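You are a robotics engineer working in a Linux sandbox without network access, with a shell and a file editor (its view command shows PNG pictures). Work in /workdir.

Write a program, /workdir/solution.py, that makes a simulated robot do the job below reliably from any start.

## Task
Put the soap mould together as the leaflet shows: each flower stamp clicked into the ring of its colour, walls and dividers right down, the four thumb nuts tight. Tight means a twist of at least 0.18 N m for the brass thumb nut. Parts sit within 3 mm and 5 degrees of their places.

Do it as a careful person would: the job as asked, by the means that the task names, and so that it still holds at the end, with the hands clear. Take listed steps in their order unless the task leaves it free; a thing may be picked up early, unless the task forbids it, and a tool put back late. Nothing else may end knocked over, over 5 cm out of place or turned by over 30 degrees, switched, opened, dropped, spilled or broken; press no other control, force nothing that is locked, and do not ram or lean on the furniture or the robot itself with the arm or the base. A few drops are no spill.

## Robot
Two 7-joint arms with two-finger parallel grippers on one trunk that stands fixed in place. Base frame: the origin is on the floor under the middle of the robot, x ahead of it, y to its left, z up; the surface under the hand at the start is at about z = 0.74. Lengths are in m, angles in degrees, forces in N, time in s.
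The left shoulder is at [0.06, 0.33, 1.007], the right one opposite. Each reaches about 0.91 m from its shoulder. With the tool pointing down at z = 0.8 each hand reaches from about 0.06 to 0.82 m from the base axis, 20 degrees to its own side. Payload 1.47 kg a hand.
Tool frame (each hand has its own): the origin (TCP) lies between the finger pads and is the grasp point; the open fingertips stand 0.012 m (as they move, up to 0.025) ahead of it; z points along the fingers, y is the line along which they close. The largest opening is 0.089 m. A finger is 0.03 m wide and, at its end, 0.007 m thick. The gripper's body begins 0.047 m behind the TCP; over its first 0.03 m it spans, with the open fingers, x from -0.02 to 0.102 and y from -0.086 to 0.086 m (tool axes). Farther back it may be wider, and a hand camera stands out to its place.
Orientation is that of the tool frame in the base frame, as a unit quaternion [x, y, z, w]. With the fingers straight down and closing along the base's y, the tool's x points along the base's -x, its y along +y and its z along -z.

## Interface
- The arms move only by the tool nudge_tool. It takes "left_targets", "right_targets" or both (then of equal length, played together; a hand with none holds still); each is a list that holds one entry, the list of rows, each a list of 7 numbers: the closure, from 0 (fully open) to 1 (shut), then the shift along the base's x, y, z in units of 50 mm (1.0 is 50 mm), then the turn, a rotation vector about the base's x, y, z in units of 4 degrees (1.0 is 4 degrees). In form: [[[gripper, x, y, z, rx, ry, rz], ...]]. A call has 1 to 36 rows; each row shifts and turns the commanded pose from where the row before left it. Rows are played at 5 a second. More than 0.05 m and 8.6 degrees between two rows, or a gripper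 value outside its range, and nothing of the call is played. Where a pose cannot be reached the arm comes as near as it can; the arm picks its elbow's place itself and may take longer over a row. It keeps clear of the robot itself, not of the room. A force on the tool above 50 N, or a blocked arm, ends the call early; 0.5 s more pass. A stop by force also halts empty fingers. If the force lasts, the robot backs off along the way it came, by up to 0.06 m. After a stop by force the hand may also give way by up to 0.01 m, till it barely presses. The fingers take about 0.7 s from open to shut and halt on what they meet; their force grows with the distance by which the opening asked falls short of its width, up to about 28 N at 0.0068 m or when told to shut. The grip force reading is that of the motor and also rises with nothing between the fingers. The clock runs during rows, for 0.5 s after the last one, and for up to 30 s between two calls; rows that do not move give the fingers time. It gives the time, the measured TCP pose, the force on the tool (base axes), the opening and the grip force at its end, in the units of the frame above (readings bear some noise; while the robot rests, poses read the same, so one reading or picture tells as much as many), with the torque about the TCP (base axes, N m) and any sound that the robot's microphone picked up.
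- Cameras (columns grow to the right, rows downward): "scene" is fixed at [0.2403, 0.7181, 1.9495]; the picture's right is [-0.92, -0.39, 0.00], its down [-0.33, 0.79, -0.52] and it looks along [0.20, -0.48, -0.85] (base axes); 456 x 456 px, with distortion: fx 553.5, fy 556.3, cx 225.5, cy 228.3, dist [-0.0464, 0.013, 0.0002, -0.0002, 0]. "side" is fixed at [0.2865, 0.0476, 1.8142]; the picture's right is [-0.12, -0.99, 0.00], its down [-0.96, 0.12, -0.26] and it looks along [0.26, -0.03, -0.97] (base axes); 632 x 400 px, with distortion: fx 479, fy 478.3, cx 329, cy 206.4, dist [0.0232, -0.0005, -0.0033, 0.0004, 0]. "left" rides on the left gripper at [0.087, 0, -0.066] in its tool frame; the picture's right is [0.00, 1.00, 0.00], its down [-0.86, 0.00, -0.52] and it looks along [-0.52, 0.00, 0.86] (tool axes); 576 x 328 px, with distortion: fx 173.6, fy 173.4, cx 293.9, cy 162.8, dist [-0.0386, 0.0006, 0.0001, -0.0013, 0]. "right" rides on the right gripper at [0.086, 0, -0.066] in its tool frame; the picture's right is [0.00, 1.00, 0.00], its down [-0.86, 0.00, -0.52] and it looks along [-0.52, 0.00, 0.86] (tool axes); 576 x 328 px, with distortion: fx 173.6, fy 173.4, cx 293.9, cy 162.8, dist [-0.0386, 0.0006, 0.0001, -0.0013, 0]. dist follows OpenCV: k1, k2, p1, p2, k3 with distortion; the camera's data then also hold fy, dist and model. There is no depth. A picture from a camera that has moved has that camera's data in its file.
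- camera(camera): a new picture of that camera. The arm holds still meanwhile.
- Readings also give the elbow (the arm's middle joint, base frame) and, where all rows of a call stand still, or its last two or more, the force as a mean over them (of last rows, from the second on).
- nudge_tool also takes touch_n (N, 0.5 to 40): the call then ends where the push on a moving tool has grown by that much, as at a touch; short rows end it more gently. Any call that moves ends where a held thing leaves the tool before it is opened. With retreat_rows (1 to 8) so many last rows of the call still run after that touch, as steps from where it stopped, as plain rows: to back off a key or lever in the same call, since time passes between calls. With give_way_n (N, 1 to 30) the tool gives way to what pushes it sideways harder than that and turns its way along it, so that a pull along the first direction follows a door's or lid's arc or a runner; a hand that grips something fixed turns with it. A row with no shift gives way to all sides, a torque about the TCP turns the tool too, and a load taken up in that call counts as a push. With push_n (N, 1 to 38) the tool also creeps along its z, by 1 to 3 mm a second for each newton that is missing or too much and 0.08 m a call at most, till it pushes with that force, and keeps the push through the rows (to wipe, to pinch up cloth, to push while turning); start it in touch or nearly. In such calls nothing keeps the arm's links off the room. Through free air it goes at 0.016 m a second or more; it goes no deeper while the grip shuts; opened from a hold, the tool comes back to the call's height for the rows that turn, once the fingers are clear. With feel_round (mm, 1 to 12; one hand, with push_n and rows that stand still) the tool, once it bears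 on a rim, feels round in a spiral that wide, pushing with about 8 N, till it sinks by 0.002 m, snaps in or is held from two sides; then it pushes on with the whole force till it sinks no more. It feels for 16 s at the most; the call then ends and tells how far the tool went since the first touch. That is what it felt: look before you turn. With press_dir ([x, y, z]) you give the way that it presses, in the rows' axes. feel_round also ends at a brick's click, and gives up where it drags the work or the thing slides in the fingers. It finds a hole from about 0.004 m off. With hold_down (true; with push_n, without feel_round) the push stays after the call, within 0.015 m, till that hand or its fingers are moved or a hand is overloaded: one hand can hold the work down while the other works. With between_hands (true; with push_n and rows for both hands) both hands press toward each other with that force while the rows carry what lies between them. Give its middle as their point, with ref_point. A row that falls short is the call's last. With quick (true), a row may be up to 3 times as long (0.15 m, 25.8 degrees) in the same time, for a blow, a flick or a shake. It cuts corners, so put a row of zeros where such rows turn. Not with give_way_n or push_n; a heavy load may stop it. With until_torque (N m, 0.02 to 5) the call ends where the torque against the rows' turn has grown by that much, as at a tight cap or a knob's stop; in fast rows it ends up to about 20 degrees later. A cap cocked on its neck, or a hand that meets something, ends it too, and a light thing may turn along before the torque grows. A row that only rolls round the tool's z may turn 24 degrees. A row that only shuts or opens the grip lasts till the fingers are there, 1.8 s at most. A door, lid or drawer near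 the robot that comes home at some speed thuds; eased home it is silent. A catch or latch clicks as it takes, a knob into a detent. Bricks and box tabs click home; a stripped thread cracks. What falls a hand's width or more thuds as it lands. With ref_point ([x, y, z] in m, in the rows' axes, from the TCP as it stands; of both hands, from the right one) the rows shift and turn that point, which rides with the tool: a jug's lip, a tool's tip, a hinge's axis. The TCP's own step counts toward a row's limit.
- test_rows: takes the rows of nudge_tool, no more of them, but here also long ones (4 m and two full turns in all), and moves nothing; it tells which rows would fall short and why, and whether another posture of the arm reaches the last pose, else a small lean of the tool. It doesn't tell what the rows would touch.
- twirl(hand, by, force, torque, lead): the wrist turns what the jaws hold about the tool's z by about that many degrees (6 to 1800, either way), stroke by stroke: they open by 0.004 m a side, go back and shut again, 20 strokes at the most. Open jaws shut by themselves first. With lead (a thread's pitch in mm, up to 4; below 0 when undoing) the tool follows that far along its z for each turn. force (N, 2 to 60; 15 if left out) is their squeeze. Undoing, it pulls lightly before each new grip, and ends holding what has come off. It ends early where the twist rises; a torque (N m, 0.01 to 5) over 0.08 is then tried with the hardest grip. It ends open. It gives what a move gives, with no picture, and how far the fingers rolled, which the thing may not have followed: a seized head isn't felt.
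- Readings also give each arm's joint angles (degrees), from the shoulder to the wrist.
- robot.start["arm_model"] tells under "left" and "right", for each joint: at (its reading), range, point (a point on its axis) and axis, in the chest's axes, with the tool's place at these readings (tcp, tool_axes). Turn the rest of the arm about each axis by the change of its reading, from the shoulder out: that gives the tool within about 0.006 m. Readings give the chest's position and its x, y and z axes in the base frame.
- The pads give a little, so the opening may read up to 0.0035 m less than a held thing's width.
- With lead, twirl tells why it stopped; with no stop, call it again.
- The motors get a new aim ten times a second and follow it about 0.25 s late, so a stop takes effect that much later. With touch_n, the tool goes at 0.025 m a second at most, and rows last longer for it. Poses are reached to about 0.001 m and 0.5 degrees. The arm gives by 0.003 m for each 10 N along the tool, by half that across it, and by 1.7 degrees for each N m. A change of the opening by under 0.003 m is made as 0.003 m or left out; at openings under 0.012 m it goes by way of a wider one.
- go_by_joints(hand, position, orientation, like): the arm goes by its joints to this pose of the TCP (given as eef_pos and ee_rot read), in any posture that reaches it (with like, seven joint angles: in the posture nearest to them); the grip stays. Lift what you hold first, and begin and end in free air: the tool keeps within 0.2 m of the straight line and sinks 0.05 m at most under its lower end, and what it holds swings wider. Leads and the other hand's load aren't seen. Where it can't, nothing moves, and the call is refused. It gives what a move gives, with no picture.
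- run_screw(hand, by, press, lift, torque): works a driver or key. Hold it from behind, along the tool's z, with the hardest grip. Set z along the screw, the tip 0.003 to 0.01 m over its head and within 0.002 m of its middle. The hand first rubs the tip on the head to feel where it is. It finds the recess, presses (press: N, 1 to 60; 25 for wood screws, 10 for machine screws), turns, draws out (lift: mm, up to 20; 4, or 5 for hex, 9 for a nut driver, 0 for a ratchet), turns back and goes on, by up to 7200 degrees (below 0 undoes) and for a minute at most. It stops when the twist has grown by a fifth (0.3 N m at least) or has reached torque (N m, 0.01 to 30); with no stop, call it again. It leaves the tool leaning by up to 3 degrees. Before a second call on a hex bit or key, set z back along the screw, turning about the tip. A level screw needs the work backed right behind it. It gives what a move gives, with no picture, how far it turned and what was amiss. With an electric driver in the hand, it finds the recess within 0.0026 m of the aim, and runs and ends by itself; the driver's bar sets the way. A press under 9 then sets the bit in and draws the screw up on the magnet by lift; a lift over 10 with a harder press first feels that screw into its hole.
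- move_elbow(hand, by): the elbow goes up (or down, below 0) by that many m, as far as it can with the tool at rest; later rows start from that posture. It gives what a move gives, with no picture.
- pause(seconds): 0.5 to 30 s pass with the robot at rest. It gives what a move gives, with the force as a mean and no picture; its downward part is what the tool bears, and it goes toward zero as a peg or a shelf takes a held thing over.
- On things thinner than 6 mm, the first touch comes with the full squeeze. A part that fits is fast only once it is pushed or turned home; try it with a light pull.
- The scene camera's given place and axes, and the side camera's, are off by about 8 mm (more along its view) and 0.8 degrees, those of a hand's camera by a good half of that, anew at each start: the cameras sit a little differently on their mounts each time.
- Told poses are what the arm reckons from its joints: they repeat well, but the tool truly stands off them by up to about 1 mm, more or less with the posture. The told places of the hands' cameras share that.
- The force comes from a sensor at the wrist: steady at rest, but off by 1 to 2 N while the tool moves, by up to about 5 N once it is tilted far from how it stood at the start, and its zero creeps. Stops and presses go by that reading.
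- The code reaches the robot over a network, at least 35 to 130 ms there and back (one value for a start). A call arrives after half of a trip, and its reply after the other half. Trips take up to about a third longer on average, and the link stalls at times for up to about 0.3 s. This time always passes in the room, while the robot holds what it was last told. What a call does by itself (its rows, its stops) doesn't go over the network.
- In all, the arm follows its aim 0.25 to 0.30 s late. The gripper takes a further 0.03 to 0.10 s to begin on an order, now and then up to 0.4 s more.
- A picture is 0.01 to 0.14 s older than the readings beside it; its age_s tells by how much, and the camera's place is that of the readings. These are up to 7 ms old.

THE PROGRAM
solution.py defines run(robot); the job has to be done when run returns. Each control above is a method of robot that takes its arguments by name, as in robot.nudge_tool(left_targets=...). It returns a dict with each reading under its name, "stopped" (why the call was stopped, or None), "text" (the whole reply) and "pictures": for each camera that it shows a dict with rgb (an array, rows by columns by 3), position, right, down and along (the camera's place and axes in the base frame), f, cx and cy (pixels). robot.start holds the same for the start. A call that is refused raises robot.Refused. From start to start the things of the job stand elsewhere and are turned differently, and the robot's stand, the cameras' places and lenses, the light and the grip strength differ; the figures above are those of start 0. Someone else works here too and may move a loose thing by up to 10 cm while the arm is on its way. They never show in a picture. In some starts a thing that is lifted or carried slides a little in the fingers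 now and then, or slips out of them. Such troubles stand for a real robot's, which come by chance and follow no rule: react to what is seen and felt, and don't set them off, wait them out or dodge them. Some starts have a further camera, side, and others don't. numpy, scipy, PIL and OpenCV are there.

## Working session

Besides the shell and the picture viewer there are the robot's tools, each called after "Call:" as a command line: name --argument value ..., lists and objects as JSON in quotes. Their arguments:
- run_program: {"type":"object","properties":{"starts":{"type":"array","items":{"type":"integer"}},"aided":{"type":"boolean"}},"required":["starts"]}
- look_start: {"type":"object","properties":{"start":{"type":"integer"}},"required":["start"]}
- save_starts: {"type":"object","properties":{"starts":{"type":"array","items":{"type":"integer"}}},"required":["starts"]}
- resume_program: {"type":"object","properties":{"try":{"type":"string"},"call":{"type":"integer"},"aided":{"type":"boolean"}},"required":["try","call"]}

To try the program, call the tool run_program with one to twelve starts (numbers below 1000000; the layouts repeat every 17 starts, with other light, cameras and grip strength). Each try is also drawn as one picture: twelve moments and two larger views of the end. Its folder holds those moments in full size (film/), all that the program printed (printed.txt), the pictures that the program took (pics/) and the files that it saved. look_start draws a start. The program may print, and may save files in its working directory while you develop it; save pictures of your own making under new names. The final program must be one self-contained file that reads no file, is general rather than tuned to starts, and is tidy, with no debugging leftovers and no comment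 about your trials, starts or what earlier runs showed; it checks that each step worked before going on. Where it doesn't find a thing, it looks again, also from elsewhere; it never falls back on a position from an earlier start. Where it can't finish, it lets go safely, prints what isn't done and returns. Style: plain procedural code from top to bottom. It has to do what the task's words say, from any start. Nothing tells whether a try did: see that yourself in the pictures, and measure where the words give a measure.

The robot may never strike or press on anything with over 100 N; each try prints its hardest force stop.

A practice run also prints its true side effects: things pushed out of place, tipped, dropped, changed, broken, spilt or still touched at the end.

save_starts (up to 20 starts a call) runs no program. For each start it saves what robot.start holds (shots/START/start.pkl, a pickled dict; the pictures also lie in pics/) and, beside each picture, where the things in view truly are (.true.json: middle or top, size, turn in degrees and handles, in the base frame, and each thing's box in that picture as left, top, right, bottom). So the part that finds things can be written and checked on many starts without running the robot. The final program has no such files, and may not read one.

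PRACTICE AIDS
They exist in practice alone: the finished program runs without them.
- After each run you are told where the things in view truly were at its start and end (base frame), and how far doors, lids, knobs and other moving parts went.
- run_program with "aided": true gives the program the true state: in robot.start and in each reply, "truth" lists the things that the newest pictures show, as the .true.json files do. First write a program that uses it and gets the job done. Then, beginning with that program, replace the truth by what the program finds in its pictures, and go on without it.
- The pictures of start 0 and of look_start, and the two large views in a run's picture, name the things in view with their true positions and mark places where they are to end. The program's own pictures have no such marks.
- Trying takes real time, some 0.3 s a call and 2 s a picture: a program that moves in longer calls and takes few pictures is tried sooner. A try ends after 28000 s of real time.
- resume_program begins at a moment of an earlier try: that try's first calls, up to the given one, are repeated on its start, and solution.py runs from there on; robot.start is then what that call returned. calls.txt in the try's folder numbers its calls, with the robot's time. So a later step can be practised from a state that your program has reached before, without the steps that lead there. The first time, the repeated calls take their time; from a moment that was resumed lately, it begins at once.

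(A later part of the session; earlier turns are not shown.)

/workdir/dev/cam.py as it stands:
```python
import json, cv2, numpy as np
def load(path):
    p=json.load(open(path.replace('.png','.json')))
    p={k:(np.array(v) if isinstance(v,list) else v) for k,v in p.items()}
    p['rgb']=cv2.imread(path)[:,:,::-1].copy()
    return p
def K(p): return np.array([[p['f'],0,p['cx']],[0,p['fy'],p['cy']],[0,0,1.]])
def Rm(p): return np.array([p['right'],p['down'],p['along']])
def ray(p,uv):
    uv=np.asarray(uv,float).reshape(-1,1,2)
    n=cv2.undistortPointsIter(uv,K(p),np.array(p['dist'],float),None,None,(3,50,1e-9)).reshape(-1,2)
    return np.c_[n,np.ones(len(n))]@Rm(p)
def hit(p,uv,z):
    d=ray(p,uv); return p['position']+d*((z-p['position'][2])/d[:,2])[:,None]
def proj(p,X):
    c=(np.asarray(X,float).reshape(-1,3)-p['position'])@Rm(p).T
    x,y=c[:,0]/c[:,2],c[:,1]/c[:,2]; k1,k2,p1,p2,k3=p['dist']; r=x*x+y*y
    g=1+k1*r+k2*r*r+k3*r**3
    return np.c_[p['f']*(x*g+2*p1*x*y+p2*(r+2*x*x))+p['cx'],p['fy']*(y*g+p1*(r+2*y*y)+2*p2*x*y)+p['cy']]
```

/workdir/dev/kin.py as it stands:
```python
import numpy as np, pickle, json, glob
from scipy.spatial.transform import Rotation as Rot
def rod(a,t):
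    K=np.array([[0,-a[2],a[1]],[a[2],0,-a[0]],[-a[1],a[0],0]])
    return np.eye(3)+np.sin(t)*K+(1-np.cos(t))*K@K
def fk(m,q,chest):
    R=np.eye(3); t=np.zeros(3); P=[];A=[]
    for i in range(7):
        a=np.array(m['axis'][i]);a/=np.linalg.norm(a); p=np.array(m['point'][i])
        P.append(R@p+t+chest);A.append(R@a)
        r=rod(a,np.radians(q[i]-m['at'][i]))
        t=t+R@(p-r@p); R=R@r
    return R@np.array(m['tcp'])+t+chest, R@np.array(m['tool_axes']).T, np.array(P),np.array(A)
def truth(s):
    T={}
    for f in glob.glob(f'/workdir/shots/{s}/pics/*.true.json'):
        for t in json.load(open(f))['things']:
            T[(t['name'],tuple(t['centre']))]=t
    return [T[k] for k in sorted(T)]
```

View /workdir/dev/v.png

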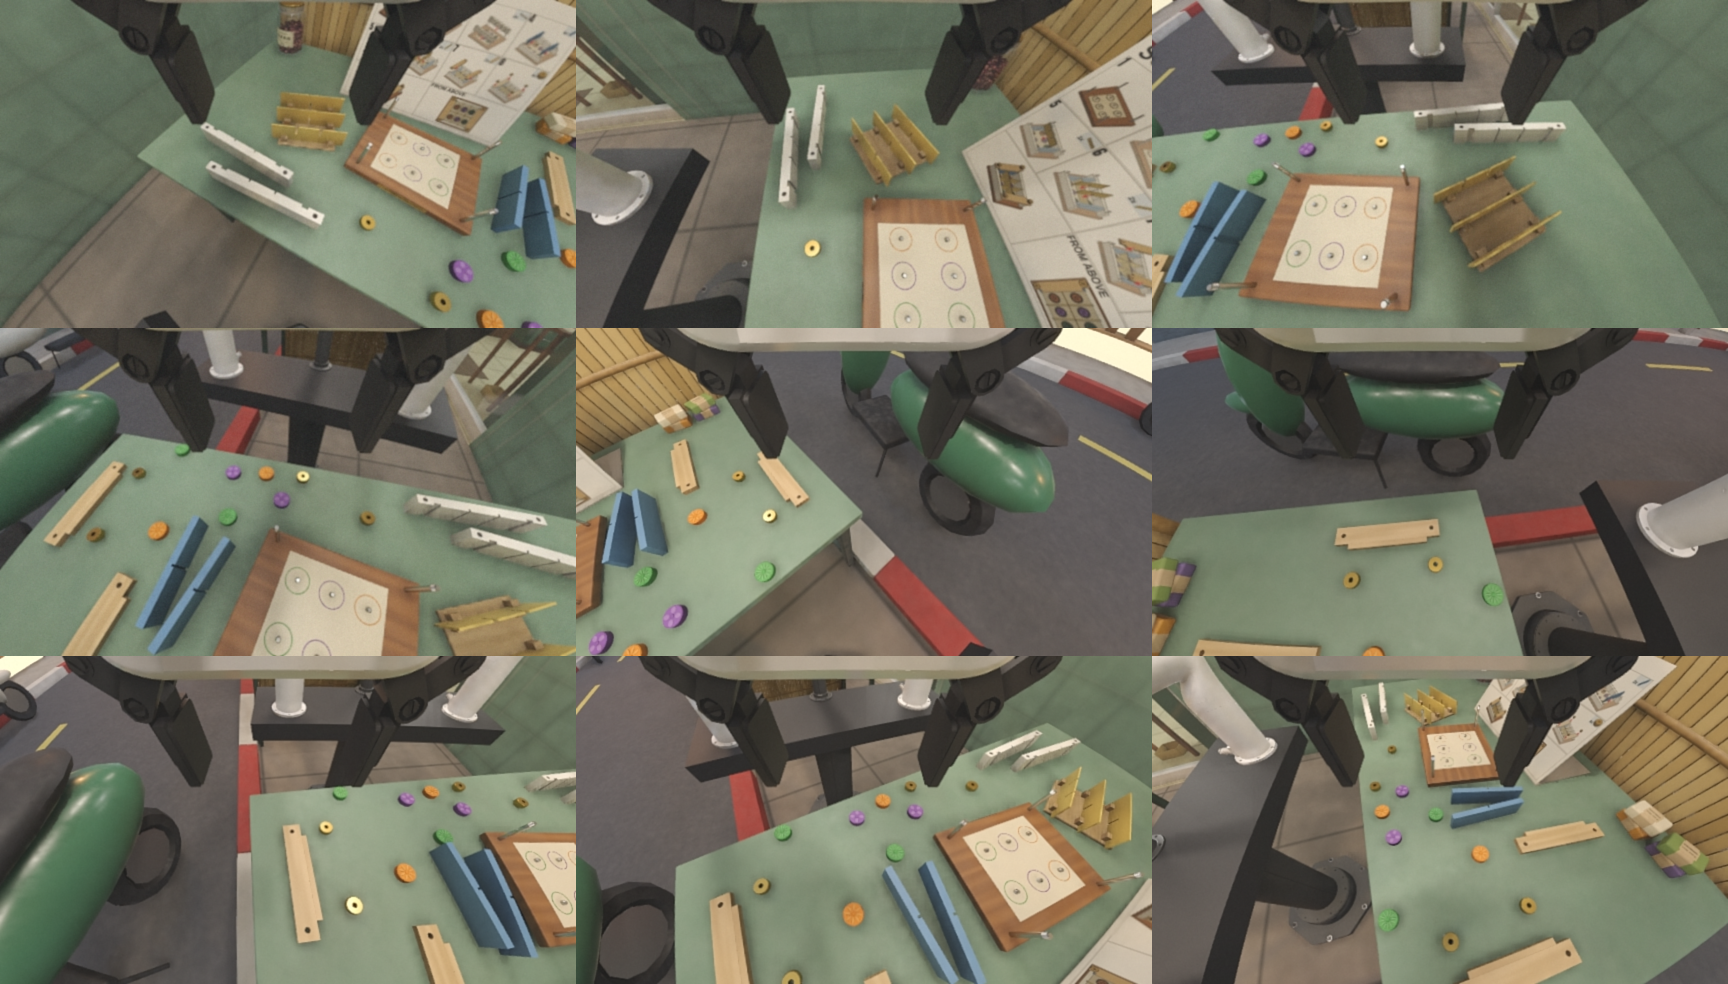

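```bash
cd /workdir && ls -la . dev src runs && cat src/00_head.py src/40_motion.py dev/t_survey.py
```

```text
.:
total 40
drwxr-xr-x  8 agent agent 4096 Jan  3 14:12 .
drwxr-xr-x 22 root  root  4096 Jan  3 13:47 ..
drwxr-xr-x  2 agent agent 4096 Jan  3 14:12 dev
drwxr-xr-x  2 agent agent 4096 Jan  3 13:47 pics
drwxr-xr-x 17 agent agent 4096 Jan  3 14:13 runs
drwxr-xr-x 19 agent agent 4096 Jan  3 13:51 shots
-rw-r--r--  1 agent agent 5492 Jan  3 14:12 solution.py
drwxr-xr-x  2 agent agent 4096 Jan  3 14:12 src
drwxr-xr-x  3 agent agent 4096 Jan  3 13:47 start0

dev:
total 185068
drwxr-xr-x 2 agent agent      4096 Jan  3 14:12 .
drwxr-xr-x 8 agent agent      4096 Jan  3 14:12 ..
-rw-r--r-- 1 agent agent       953 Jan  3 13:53 cam.py
-rw-r--r-- 1 agent agent      8861 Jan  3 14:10 core.py
-rw-r--r-- 1 agent agent 171974025 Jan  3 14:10 geom.pkl
-rw-r--r-- 1 agent agent      4600 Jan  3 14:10 geom.py
-rw-r--r-- 1 agent agent       816 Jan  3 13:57 kin.py
-rw-r--r-- 1 agent agent   2893384 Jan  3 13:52 m_scene0.png
-rw-r--r-- 1 agent agent   2570878 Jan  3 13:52 m_scene1.png
-rw-r--r-- 1 agent agent   3344781 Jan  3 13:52 m_side0.png
-rw-r--r-- 1 agent agent   2969676 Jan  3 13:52 m_side1.png
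-rw-r--r-- 1 agent agent       898 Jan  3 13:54 mont.py
-rw-r--r-- 1 agent agent       713 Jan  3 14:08 ortho.py
-rw-r--r-- 1 agent agent       671 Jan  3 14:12 t_survey.py
-rw-r--r-- 1 agent agent   2254009 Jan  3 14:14 v.png
-rw-r--r-- 1 agent agent   3440566 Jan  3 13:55 v2.png

runs:
total 68
drwxr-xr-x 17 agent agent 4096 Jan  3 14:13 .
drwxr-xr-x  8 agent agent 4096 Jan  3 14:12 ..
drwxr-xr-x  3 agent agent 4096 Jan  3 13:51 002_start1
drwxr-xr-x  4 agent agent 4096 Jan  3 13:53 003_start0
drwxr-xr-x  4 agent agent 4096 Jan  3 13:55 004_start0
drwxr-xr-x  4 agent agent 4096 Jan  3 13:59 005_start0
drwxr-xr-x  4 agent agent 4096 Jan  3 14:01 006_start0
drwxr-xr-x  4 agent agent 4096 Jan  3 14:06 007_start12
drwxr-xr-x  4 agent agent 4096 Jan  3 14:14 008_start17
drwxr-xr-x  4 agent agent 4096 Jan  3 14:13 008_start18
drwxr-xr-x  4 agent agent 4096 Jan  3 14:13 008_start19
drwxr-xr-x  4 agent agent 4096 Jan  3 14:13 008_start20
drwxr-xr-x  4 agent agent 4096 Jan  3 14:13 008_start21
drwxr-xr-x  4 agent agent 4096 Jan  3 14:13 008_start22
drwxr-xr-x  4 agent agent 4096 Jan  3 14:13 008_start23
drwxr-xr-x  4 agent agent 4096 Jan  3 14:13 008_start24
drwxr-xr-x  4 agent agent 4096 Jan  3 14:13 008_start25

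src:
total 16
drwxr-xr-x 2 agent agent 4096 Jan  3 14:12 .
drwxr-xr-x 8 agent agent 4096 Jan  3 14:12 ..
-rw-r--r-- 1 agent agent 1759 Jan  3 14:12 00_head.py
-rw-r--r-- 1 agent agent 3062 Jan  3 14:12 40_motion.py
"""Assembles the soap mould: stamps, side walls, end walls, dividers, clamp bars, thumb nuts.

Things are found by their colour in the hands' pictures and then measured by fitting their edges.
Poses are 4 x 4 matrices in the base frame; lengths are in m and angles in degrees.
"""
import cv2
import numpy as np
from numpy.linalg import inv, norm
from scipy.spatial import cKDTree
from scipy.spatial.transform import Rotation

TABLE = 0.74
SHOULDER = {"left": np.array([0.06, 0.33, 1.007]), "right": np.array([0.06, -0.33, 1.007])}
SIDE = {"left": 1, "right": -1}
OTHER = {"left": "right", "right": "left"}
WIDEST = 0.089

state = {}


class Trouble(Exception):
    """A step did not work."""


# ---------------------------------------------------------------- poses

def pose(x=0.0, y=0.0, z=0.0, yaw=0.0):
    c, s = np.cos(np.radians(yaw)), np.sin(np.radians(yaw))
    return np.array([[c, -s, 0, x], [s, c, 0, y], [0, 0, 1, z], [0, 0, 0, 1.0]])


def twist(v):
    """The pose of a shift and a rotation vector (radians)."""
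    T = np.eye(4)
    T[:3, :3] = Rotation.from_rotvec(v[3:]).as_matrix()
    T[:3, 3] = v[:3]
    return T


def untwist(T):
    return np.r_[T[:3, 3], Rotation.from_matrix(T[:3, :3]).as_rotvec()]


def apply(T, points):
    return np.asarray(points) @ T[:3, :3].T + T[:3, 3]


def wrap(angle):
    return (angle + 180) % 360 - 180


def yaw_of(T):
    return np.degrees(np.arctan2(-T[0, 1], T[1, 1]))


def raised(T, by):
    return pose(z=by) @ T


def at_height(T, z):
    return raised(T, z - T[2, 3])


def tool_pose(x, y, z, yaw, lean=0.0):
    """The tool pointing down with its camera looking along yaw; lean tips the fingers that way."""
    return pose(x, y, z, yaw) @ twist([0, 0, 0, 0, np.pi - np.radians(lean), 0])


# ---------------------------------------------------------------- moving the arms

def call(name, **arguments):
    reply = getattr(state["robot"], name)(**arguments)
    if "left_eef_pos" in reply:
        state["reading"] = reply
    return reply


def read(hand, name):
    return np.array(state["reading"][f"{hand}_{name}"], float)


def tool(hand):
    T = np.eye(4)
    T[:3, :3] = Rotation.from_quat(read(hand, "ee_rot")).as_matrix()
    T[:3, 3] = read(hand, "eef_pos")
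    return T


def bearing(hand, T):
    """The direction from the shoulder to the wrist with the tool at T."""
    x, y, _ = apply(T, [0, 0, -0.247]) - SHOULDER[hand]
    return np.degrees(np.arctan2(y, x))


def route(hand, start, goal, step):
    """Poses from start to goal; the wrist turns the way that keeps its last joint off its ends."""
    wound = 180 + SIDE[hand] * read(hand, "joint angles")[6]
    first = bearing(hand, start) + wound
    first += wrap(yaw_of(start) - first)
    last = first + wrap(yaw_of(goal) - first)
    if not -WRIST_SPARE < last - bearing(hand, goal) < 360 + WRIST_SPARE:
        last = bearing(hand, goal) + (last - bearing(hand, goal)) % 360
    leans = [untwist(inv(tool_pose(*T[:3, 3], yaw_of(T))) @ T) for T in (start, goal)]
    shift = goal[:3, 3] - start[:3, 3]
    turn = np.hypot(last - first, np.degrees(norm(leans[1] - leans[0])))
    count = int(max(1, np.ceil(norm(shift) / step), np.ceil(turn / 8)))
    return [tool_pose(*(start[:3, 3] + k * shift), first + k * (last - first))
            @ twist(leans[0] + k * (leans[1] - leans[0])) for k in np.arange(1, count + 1) / count]


def play(hand, poses, **options):
    """Sends the tool through these poses; a stop ends the run."""
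    for i in range(0, len(poses), 36):
        rows = []
        for T in poses[i:i + 36]:
            aim = state["aim"][hand]
            turn = Rotation.from_matrix(T[:3, :3] @ aim[:3, :3].T).as_rotvec(degrees=True)
            rows.append([float(v) for v in (state["closure"][hand], *(T - aim)[:3, 3] / 0.05, *turn / 4)])
            state["aim"][hand] = T
        reply = call("nudge_tool", **{f"{hand}_targets": [rows]}, **options)
        if reply["stopped"] or "out of reach" in reply["text"] or "push_n" in options:
            state["aim"][hand] = tool(hand)
            break
    return reply


def move(hand, goal, step=0.04):
    """A move through free air."""
    reply = play(hand, route(hand, state["aim"][hand], goal, step) + [goal])
    if reply["stopped"] or norm((tool(hand) - goal)[:3, 3]) > 0.005:
        raise Trouble(f"the {hand} arm did not get to its place ({reply['stopped']})")


def set_posture(hand, goal):
    """Goes to goal by the joints, with the elbow up."""
    wound = (yaw_of(goal) - bearing(hand, goal)) % 360
    like = [-SIDE[hand] * bearing(hand, goal), 0, 0, 110, 0, 70, SIDE[hand] * (wound - 180)]
    call("go_by_joints", hand=hand, position=goal[:3, 3].tolist(), like=[float(q) for q in like],
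         orientation=Rotation.from_matrix(goal[:3, :3]).as_quat().tolist())
    state["aim"][hand] = goal


import pickle
WRIST_SPARE=-6
def run(robot):
    state.update(robot=robot,reading=robot.start)
    state['aim']={h:tool(h) for h in SIDE}; state['closure']={h:0. for h in SIDE}
    out=[]
    for h,s in SIDE.items():
        set_posture(h,tool_pose(.42,.38*s,1.02,35*s))
    for h,s in SIDE.items():
        for i,(x,y,z,yaw) in enumerate(((.42,.38,1.02,35),(.58,.30,1.02,90),(.66,.36,1.0,180),(.60,.10,1.0,200),(.56,.15,1.02,280))):
            if i: move(h,tool_pose(x,y*s,z,yaw*s))
            out.append((h,robot.camera(camera=h)['pictures'][h]))
        move(h,tool_pose(.40,.42*s,1.05,270*s))
    pickle.dump((out,robot.start.get('truth')),open('survey.pkl','wb'))
```

```bash
cd /workdir && cat dev/core.py && cat dev/geom.py
```

```text
import numpy as np, cv2
from scipy.spatial.transform import Rotation as Rot
from scipy.spatial import cKDTree

D=dict(bl=.130,bw=.105,bt=.018,sl=.0815,sw=.080,sz=0.,rx=.0555,ry=.040,rr=.0195,stx=.108,sty=.0875,str=.004,sth=.070,
  wl=.122,wt=.009,wh=.045,whx=.108,why=0.,whr=.0045,gx=.087,gw=.0063,gd=.005,kx=.0275,kw=.0018,kd=.005,
  el=.083,et=.006,eh=.045,ekw=.0018,ekd=.005,
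  cl=.1025,cw=.017,ch=.012,chx=.0875,chy=0.,chr=.0045,lipl=.076,lipw=.010,liph=.012,
  ll=.0855,lt=.0015,lh=.045,lnx=.0275,lnw=.002,lnd=.0225,xl=.083,xt=.0015,xh=.045,xnw=.002,xnd=.0225,
  pr=.017,ph=.012,nr=.013,nh=.016,nbr=.004)

def pose(x=0.,y=0.,z=0.,yaw=0.):
    T=np.eye(4); c,s=np.cos(np.radians(yaw)),np.sin(np.radians(yaw))
    T[:2,:2]=[[c,-s],[s,c]]; T[:3,3]=x,y,z
    return T
def twist(v):
    T=np.eye(4); T[:3,:3]=Rot.from_rotvec(v[3:]).as_matrix(); T[:3,3]=v[:3]
    return T
def untwist(T): return np.r_[T[:3,3],Rot.from_matrix(T[:3,:3]).as_rotvec()]
def apply(T,P): return np.asarray(P)@T[:3,:3].T+T[:3,3]
def yaw_of(T): return np.degrees(np.arctan2(T[1,0],T[0,0]))
inv=np.linalg.inv

STEP,LINE=0,1
import os; GAMMA=float(os.environ.get('G',1.6))
def line(a,b,n,kind=STEP):
    a,b=np.array(a,float),np.array(b,float); L=np.linalg.norm(b-a)
    m=min(.0015/L,.35)
    s=np.linspace(m,1-m,n)[:,None] if n>1 else np.array([[.5]])
    return np.c_[a+(b-a)*s,np.tile((b-a)/L,(n,1)),np.full(n,kind)]
def circle(c,r,n,kind=STEP):
    t=np.arange(n)*2*np.pi/n
    return np.c_[c[0]+r*np.cos(t),c[1]+r*np.sin(t),c[2]+0*t,-np.sin(t),np.cos(t),0*t,np.full(n,kind)]
def prism(outline,lo,hi,upright=False):
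    f=(lambda p,h:(p[0],h,p[1])) if upright else (lambda p,h:(p[0],p[1],h))
    E=[]; cnt=lambda L:int(np.clip((L+.00137)/.0033,2,60))
    for a,b in zip(outline,outline[1:]+outline[:1]):
        L=np.hypot(a[0]-b[0],a[1]-b[1])
        E+=[line(f(a,lo),f(b,lo),cnt(L)),line(f(a,hi),f(b,hi),cnt(L)),line(f(a,lo),f(a,hi),cnt(hi-lo))]
    return E
def notched(L,T,cuts):
    o=[(-L,-T),(L,-T),(L,T)]
    for x,w,d in sorted(cuts,reverse=True): o+=[(x+w,T),(x+w,T-d),(x-w,T-d),(x-w,T)]
    return o+[(-L,T)]
def notched_boxes(L,T,cuts):
    xs=[-L]+[v for x,w,d in sorted(cuts) for v in (x-w,x+w)]+[L]
    return [(-L,-T,L,T-max(c[2] for c in cuts))]+[(a,-T,b,T) for a,b in zip(xs[::2],xs[1::2])]
def shapes(D):
    g=type('d',(),D); M={}
    def put(k,E,boxes=(),cyl=()):
        M[k]=dict(edges=np.vstack([np.c_[e,np.full(len(e),i)] for i,e in enumerate(E)]),boxes=np.array(boxes,float).reshape(-1,6),cyl=np.array(cyl,float).reshape(-1,5))
    rect=lambda a,b:[(-a,-b),(a,-b),(a,b),(-a,b)]
    o=rect(g.sl,g.sw)
    put('board',prism(rect(g.bl,g.bw),-g.bt,0)+[line((*a,g.sz),(*b,g.sz),50) for a,b in zip(o,o[1:]+o[:1])]
        +[circle((i*g.rx,j*g.ry,g.sz),g.rr,32,LINE) for i in(-1,0,1) for j in(-1,1)],
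        [(-g.bl,-g.bw,-g.bt,g.bl,g.bw,0)],[(i*g.stx,j*g.sty,g.str,0,g.sth) for i in(-1,1) for j in(-1,1)])
    cuts=[(-g.gx,g.gw,g.gd),(-g.kx,g.kw,g.kd),(g.kx,g.kw,g.kd),(g.gx,g.gw,g.gd)]
    put('side',prism(notched(g.wl,g.wt,cuts),0,g.wh)+[circle((i*g.whx,g.why,g.wh),g.whr,16) for i in(-1,1)],
        [(a,b,0,c,d,g.wh) for a,b,c,d in notched_boxes(g.wl,g.wt,cuts)])
    cuts=[(0,g.ekw,g.ekd)]
    put('end',prism(notched(g.el,g.et,cuts),0,g.eh),[(a,b,0,c,d,g.eh) for a,b,c,d in notched_boxes(g.el,g.et,cuts)])
    w=g.cw; o=[(-g.cl,-w),(g.cl,-w),(g.cl,w),(g.lipl,w),(g.lipl,w+g.lipw),(-g.lipl,w+g.lipw),(-g.lipl,w),(-g.cl,w)]
    put('bar',prism(o,0,g.ch)+[circle((i*g.chx,g.chy,g.ch),g.chr,16) for i in(-1,1)],[(-g.cl,-w,0,g.cl,w,g.ch),(-g.lipl,0,0,g.lipl,w+g.lipw,g.ch)])
    for k,L,T,H,cuts,s in (('long',g.ll,g.lt,g.lh,[(-g.lnx,g.lnw,g.lnd),(g.lnx,g.lnw,g.lnd)],1),('cross',g.xl,g.xt,g.xh,[(0,g.xnw,g.xnd)],-1)):
        put(k,prism([(x,H/2+s*z) for x,z in notched(L,H/2,cuts)],-T,T,True),
            [(a,-T,H/2+min(s*b,s*d),c,T,H/2+max(s*b,s*d)) for a,b,c,d in notched_boxes(L,H/2,cuts)])
    put('stamp',[circle((0,0,g.ph),g.pr,40),circle((0,0,0),g.pr,40)],cyl=[(0,0,g.pr,0,g.ph)])
    put('nut',[circle((0,0,g.nh),g.nr,32),circle((0,0,0),g.nr,32),circle((0,0,g.nh),g.nbr,16)],cyl=[(0,0,g.nr,0,g.nh)])
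    return M
M=shapes(D)
MOUNT={'left':np.eye(4),'right':np.eye(4)}

def make_shot(p,hand):
    T=np.eye(4); T[:3,:3]=Rot.from_matrix(np.array([p['right'],p['down'],p['along']]).T).as_matrix(); T[:3,3]=p['position']
    return dict(hand=hand,img=p['rgb'].astype(np.float32),told=T,slip=np.eye(4),f=np.array([p['f'],p['fy']]),c=np.array([p['cx'],p['cy']]),dist=p['dist'])
def eye(s): return s['told']@MOUNT[s['hand']]@s['slip']
def pixels(s,C):
    z=np.maximum(C[:,2],1e-4); x,y=C[:,0]/z,C[:,1]/z; k1,k2,p1,p2,k3=s['dist']; r=np.minimum(x*x+y*y,6)
    g=1+r*(k1+r*(k2+r*k3))
    return np.c_[x*g+2*p1*x*y+p2*(r+2*x*x),y*g+p1*(r+2*y*y)+2*p2*x*y]*s['f']+s['c']
def project(s,P): return pixels(s,apply(inv(eye(s)),P))

def hidden(P,o,bodies,margin=0.):
    out=np.zeros(len(P),bool)
    for b in bodies:
        Ti=inv(b['T']); m=M[b['kind']]; a=apply(Ti,o); d=apply(Ti,P)-a; d[np.abs(d)<1e-9]=1e-9
        for x in m['boxes']:
            t0,t1=(x[:3]+1e-4-a)/d,(x[3:]-1e-4-a)/d
            lo,hi=np.minimum(t0,t1).max(1),np.maximum(t0,t1).min(1)
            out|=(lo<hi)&(lo<1)&(hi>0)
        for x,y,r,z0,z1 in m['cyl']:
            e=a[:2]-(x,y); A=(d[:,:2]**2).sum(1); B=d[:,:2]@e; q=B*B-A*(e@e-(r-1e-4)**2); w=np.sqrt(np.maximum(q,0))
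            t0,t1=(z0+1e-4-a[2])/d[:,2],(z1-1e-4-a[2])/d[:,2]
            lo,hi=np.maximum((-B-w)/A,np.minimum(t0,t1)),np.minimum((-B+w)/A,np.maximum(t0,t1))
            out|=(q>0)&(lo<hi)&(lo<1)&(hi>0)
    return out
def outline(b,o,m=None):
    m=m or M[b['kind']]; E=[m['edges']]; a=apply(inv(b['T']),o)
    for i,(x,y,r,z0,z1) in enumerate(m['cyl']):
        t=np.arctan2(a[1]-y,a[0]-x); dt=np.arccos(min(1,r/max(1e-6,np.hypot(a[0]-x,a[1]-y))))
        for sg in(-1,1):
            c=(x+r*np.cos(t+sg*dt),y+r*np.sin(t+sg*dt)); n=int((z1-z0+.0007)/.004)
            E.append(np.c_[line((*c,z0),(*c,z1),n),np.full(n,1000+2*i+(sg>0))])
    return np.vstack(E)
def gripper_mask(s):
    if 'mask' not in s:
        dark=(cv2.GaussianBlur(s['img'].max(2),(0,0),1)<75).astype(np.uint8); dark[:185]=0
        dark=cv2.morphologyEx(dark,cv2.MORPH_OPEN,np.ones((5,5),np.uint8)); dark[305:]=1
        n,lab=cv2.connectedComponents(dark)
        s['mask']=cv2.dilate((lab==lab[-1,0]).astype(np.uint8),np.ones((9,9),np.uint8))>0
    return s['mask']
def visible(s,b,scene,gap=3.):
    Te=eye(s); o=Te[:3,3]; E=outline(b,o); Tc=inv(Te)@b['T']
    C=apply(Tc,E[:,:3]); uv=pixels(s,C); t=pixels(s,C+1e-4*E[:,3:6]@Tc[:3,:3].T)-uv
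    L=np.linalg.norm(t,axis=1)+1e-9; t/=L[:,None]; h,w=s['img'].shape[:2]
    ok=(C[:,2]>.02)&(uv>3).all(1)&(uv<(w-4,h-4)).all(1)&(L>.2e-4*s['f'][0]/np.maximum(C[:,2],.02))
    i=np.flatnonzero(ok); px=np.rint(uv[i]).astype(int)
    i=i[~gripper_mask(s)[px[:,1],px[:,0]]]
    i=i[~hidden(apply(b['T'],E[i,:3]),o,scene)]
    if len(i)>1:
        a,c=cKDTree(uv[i]).query_pairs(gap+4,output_type='ndarray').T; a,c=i[a],i[c]; d=uv[c]-uv[a]
        bad=(E[a,7]!=E[c,7])&(np.abs((t[a]*t[c]).sum(1))>.9)&(np.abs(d[:,0]*t[a,1]-d[:,1]*t[a,0])<gap)&(np.abs(d[:,0]*t[a,1]-d[:,1]*t[a,0])>.3)
        i=np.setdiff1d(i,np.r_[a[bad],c[bad]])
    return i,E[i],uv[i],np.c_[-t[i,1],t[i,0]]
def seek(s,uv,n,kind,reach):
    k=np.arange(-reach-2.5,reach+2.6,.5,dtype=np.float32); t=np.c_[n[:,1],-n[:,0]]; prof=0
    for a in(-.8,0,.8):
        q=((uv+a*t)[:,None]+k[None,:,None]*n[:,None]).astype(np.float32)
        prof=prof+cv2.remap(s['img'],q[...,0],q[...,1],cv2.INTER_CUBIC,borderMode=cv2.BORDER_REPLICATE)/3
    top=prof.max((1,2),keepdims=True)+1; prof=(np.maximum(prof,0)/top)**GAMMA*top/GAMMA**.5
    step=np.linalg.norm(prof[:,6:-2]+prof[:,5:-3]-prof[:,3:-5]-prof[:,2:-6],axis=2)/3
    dip=np.maximum((prof[:,8:]+prof[:,:-8]-prof[:,3:-5]-prof[:,5:-3]).sum(2),0)/5
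    g=np.where(kind[:,None]==LINE,dip,step); k=k[5:-5]; mid=g[:,1:-1]
    score=mid*((mid>=g[:,:-2])&(mid>g[:,2:]))*np.exp(-(k/reach)**2)
    j=score.argmax(1); r=np.arange(len(j)); a,b,c=g[r,j],g[r,j+1],g[r,j+2]
    return k[j]+.25*(a-c)/np.minimum(a-2*b+c,-1e-6),np.where(score[r,j]>0,b,0)
def measure(s,b,scene,reach):
    i,E,uv,n=visible(s,b,scene)
    if len(i)==0: return None
    off,g=seek(s,uv,n,E[:,6],reach); k=g>5
    return dict(s=s,b=b,i=i[k],P=E[k,:3],id=E[k,7],at=(uv+n*off[:,None])[k],n=n[k],sigma=np.hypot(.15,3/g[k]),seen=len(i))
def draw(s,bodies,scene,sc=3,reach=2):
    im=cv2.resize(s['img'][:,:,::-1].clip(0,255).astype(np.uint8),None,fx=sc,fy=sc,interpolation=cv2.INTER_CUBIC)
    for b in bodies:
        i,E,uv,n=visible(s,b,scene)
        if not len(i): continue
        off,g=seek(s,uv,n,E[:,6],reach)
        for p,o,gg in zip(uv,off,g):
            cv2.circle(im,tuple(np.rint(((p+.5)*sc-.5)*16).astype(int)),16,(255,0,0) if gg<=5 else (0,255,0) if abs(o)<.5 else (0,0,255),-1,cv2.LINE_AA,4)
    return im
import pickle,sys,core
from core import *
from kin import truth
np.set_printoptions(precision=2,suppress=True,linewidth=170)
L=pickle.load(open('../runs/007_start12/log.pkl','rb'))
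shots=[dict(make_shot(r['pictures'][h],h),tag=t) for t,h,r in L[:70]]
B=[]
for t in truth(12):
    x,y,z=t['centre']; a=t['yaw']; n=t['name']
    if 'board' in n: B.append(dict(kind='board',T=pose(x,y,.758,a)))
    elif 'side' in n: B.append(dict(kind='side',T=pose(x,y,.74,a)))
    elif 'end' in n: B.append(dict(kind='end',T=pose(x,y,.74,a)))
    elif 'bar' in n: B.append(dict(kind='bar',T=pose(x,y,.74,a+90)@pose(0,-.005)))
    elif 'long div' in n: B.append(dict(kind='long',T=pose(x,y,.748,a)))
    elif 'cross' in n: B.append(dict(kind='cross',T=pose(x,y,.748,a)))
    else: B.append(dict(kind='stamp',T=pose(x,y,.74,a)))
from cam import hit
p=L[77][2]['pictures']['right']
for u,v in ((1263,811),(1277,892)):
    q=hit(p,[575-(128+(u-960)/1.5),327-(v-492)/1.5],.756)[0]; B.append(dict(kind='nut',T=pose(q[0],q[1],.74,0)))
def solve(shots,bodies,free,reach,slip):
    obs=[o for s in shots for b in bodies if np.linalg.norm(b['T'][:3,3]-s['told'][:3,3])<.26 for o in [measure(s,b,B,reach)] if o and len(o['i'])]
    idx={}; n=0; prior=[]
    for h in MOUNT: idx[h]=n; n+=6; prior+=[.005]*3+[.01]*3
    for s in shots: idx[id(s)]=n; n+=6; prior+=[slip]*3+[slip*2]*3
    for b in bodies: idx[id(b)]=n; n+=6; prior+=[.05,.05,1e-7 if b['kind'] not in('board','long','cross') else .001]+([.01,1e-6] if b['kind'] in('long','cross') else [1e-6]*2)+[.1 if b['kind'] not in('stamp','nut') else 1e-6]
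    n0=n; n+=len(free); prior+=[.002]*len(free); prior=np.array(prior)
    Mk=[shapes({**D,k:D[k]+1e-6}) for k in free]
    for o in obs:
        e=eye(o['s'])[:3,3]; o['dP']={}
        for j,m in enumerate(Mk):
            kd=o['b']['kind']
            if np.array_equal(m[kd]['edges'],M[kd]['edges']) and np.array_equal(m[kd]['cyl'],M[kd]['cyl']): continue
            o['dP'][j]=(outline(o['b'],e,m[kd])[o['i'],:3]-o['P'])/1e-6
    for it in range(4):
        H=np.diag(1/prior**2); g=np.zeros(n); R=[]
        for s in shots: g[idx[id(s)]:idx[id(s)]+6]-=untwist(s['slip'])/prior[idx[id(s)]:idx[id(s)]+6]**2
        for o in obs:
            s,b=o['s'],o['b']; Tc=inv(eye(s))@b['T']; C=apply(Tc,o['P']); uv=pixels(s,C)
            r=((o['at']-uv)*o['n']).sum(1); G=np.stack([((pixels(s,C+d)-uv)*o['n']).sum(1)/1e-5 for d in np.eye(3)*1e-5],1)
            Jc=-np.c_[G,np.cross(C,G)]; Gb=G@Tc[:3,:3]; Jb=np.c_[Gb,np.cross(o['P'],Gb)]
            J=np.c_[Jc,Jc,Jb,np.array([(Gb*d).sum(1) for d in o['dP'].values()]).T.reshape(len(r),-1)]
            ix=np.r_[idx[s['hand']]+np.arange(6),idx[id(s)]+np.arange(6),idx[id(b)]+np.arange(6),n0+np.array(list(o['dP']),int)]
            sg=o['sigma']*max(1,reach/2.); w=1/sg**2/(1+(r/sg/1.5)**2)/3
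            H[np.ix_(ix,ix)]+=J.T@(J*w[:,None]); g[ix]+=J.T@(w*r); R.append(r)
        x=np.linalg.solve(H,g)
        for h in MOUNT: MOUNT[h]=MOUNT[h]@twist(x[idx[h]:idx[h]+6])
        for s in shots: s['slip']=s['slip']@twist(x[idx[id(s)]:idx[id(s)]+6])
        for b in bodies: b['T']=b['T']@twist(x[idx[id(b)]:idx[id(b)]+6])
        for j,k in enumerate(free): D[k]+=x[n0+j]
        for o in obs:
            for j,d in o['dP'].items(): o['P']=o['P']+d*x[n0+j]
    M.update(shapes(D)); R=np.abs(np.concatenate(R))
    print(reach,len(R),'med',np.median(R).round(3),'in.5',(R<.5).mean().round(2),[untwist(m)*([1000]*3+[57.3]*3) for m in MOUNT.values()])
    return dict(zip(free,np.sqrt(np.diag(np.linalg.inv(H)))[n0:]))
bd=[b for b in B if b['kind']=='board']
for reach in (12,8,5,3): solve(shots[:24],bd,[] if reach>5 else ['sl','sw','rx','ry','rr','stx','sty'],reach,1e-5)
for reach in (6,4,3): solve(shots,B,[],reach,1e-4)
for b in B:
    if b['kind'] in('side','end'):
        sc=[]
        for f in(0,1):
            b['T']=b['T']@pose(yaw=180)
            sc.append(sum((np.abs(((o['at']-project(s,apply(b['T'],o['P'])))*o['n']).sum(1))<.7).sum() for s in shots for o in [measure(s,b,B,2)] if o and len(o['i'])))
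        if sc[0]>sc[1]: b['T']=b['T']@pose(yaw=180)
        print(b['kind'],sc)
free=[k for k in D if k not in('liph','sth','bt')]
for reach in (3,3,2,2,1.5,1.5): sd=solve(shots,B,free,reach,5e-4)
print(' '.join('%s=%.2f(%.2f)'%(k,D[k]*1000,sd[k]*1000) for k in free))
for b in B: print(b['kind'],b['T'][:3,3]*1000,round(yaw_of(b['T']),2),Rot.from_matrix(b['T'][:3,:3]).as_euler('ZYX',degrees=True)[1:],end='; ')
print(); print('slip sd',np.std([untwist(s['slip']) for s in shots],0)*([1000]*3+[57.3]*3))
pickle.dump((D,MOUNT,shots,B),open('geom.pkl','wb'))
```

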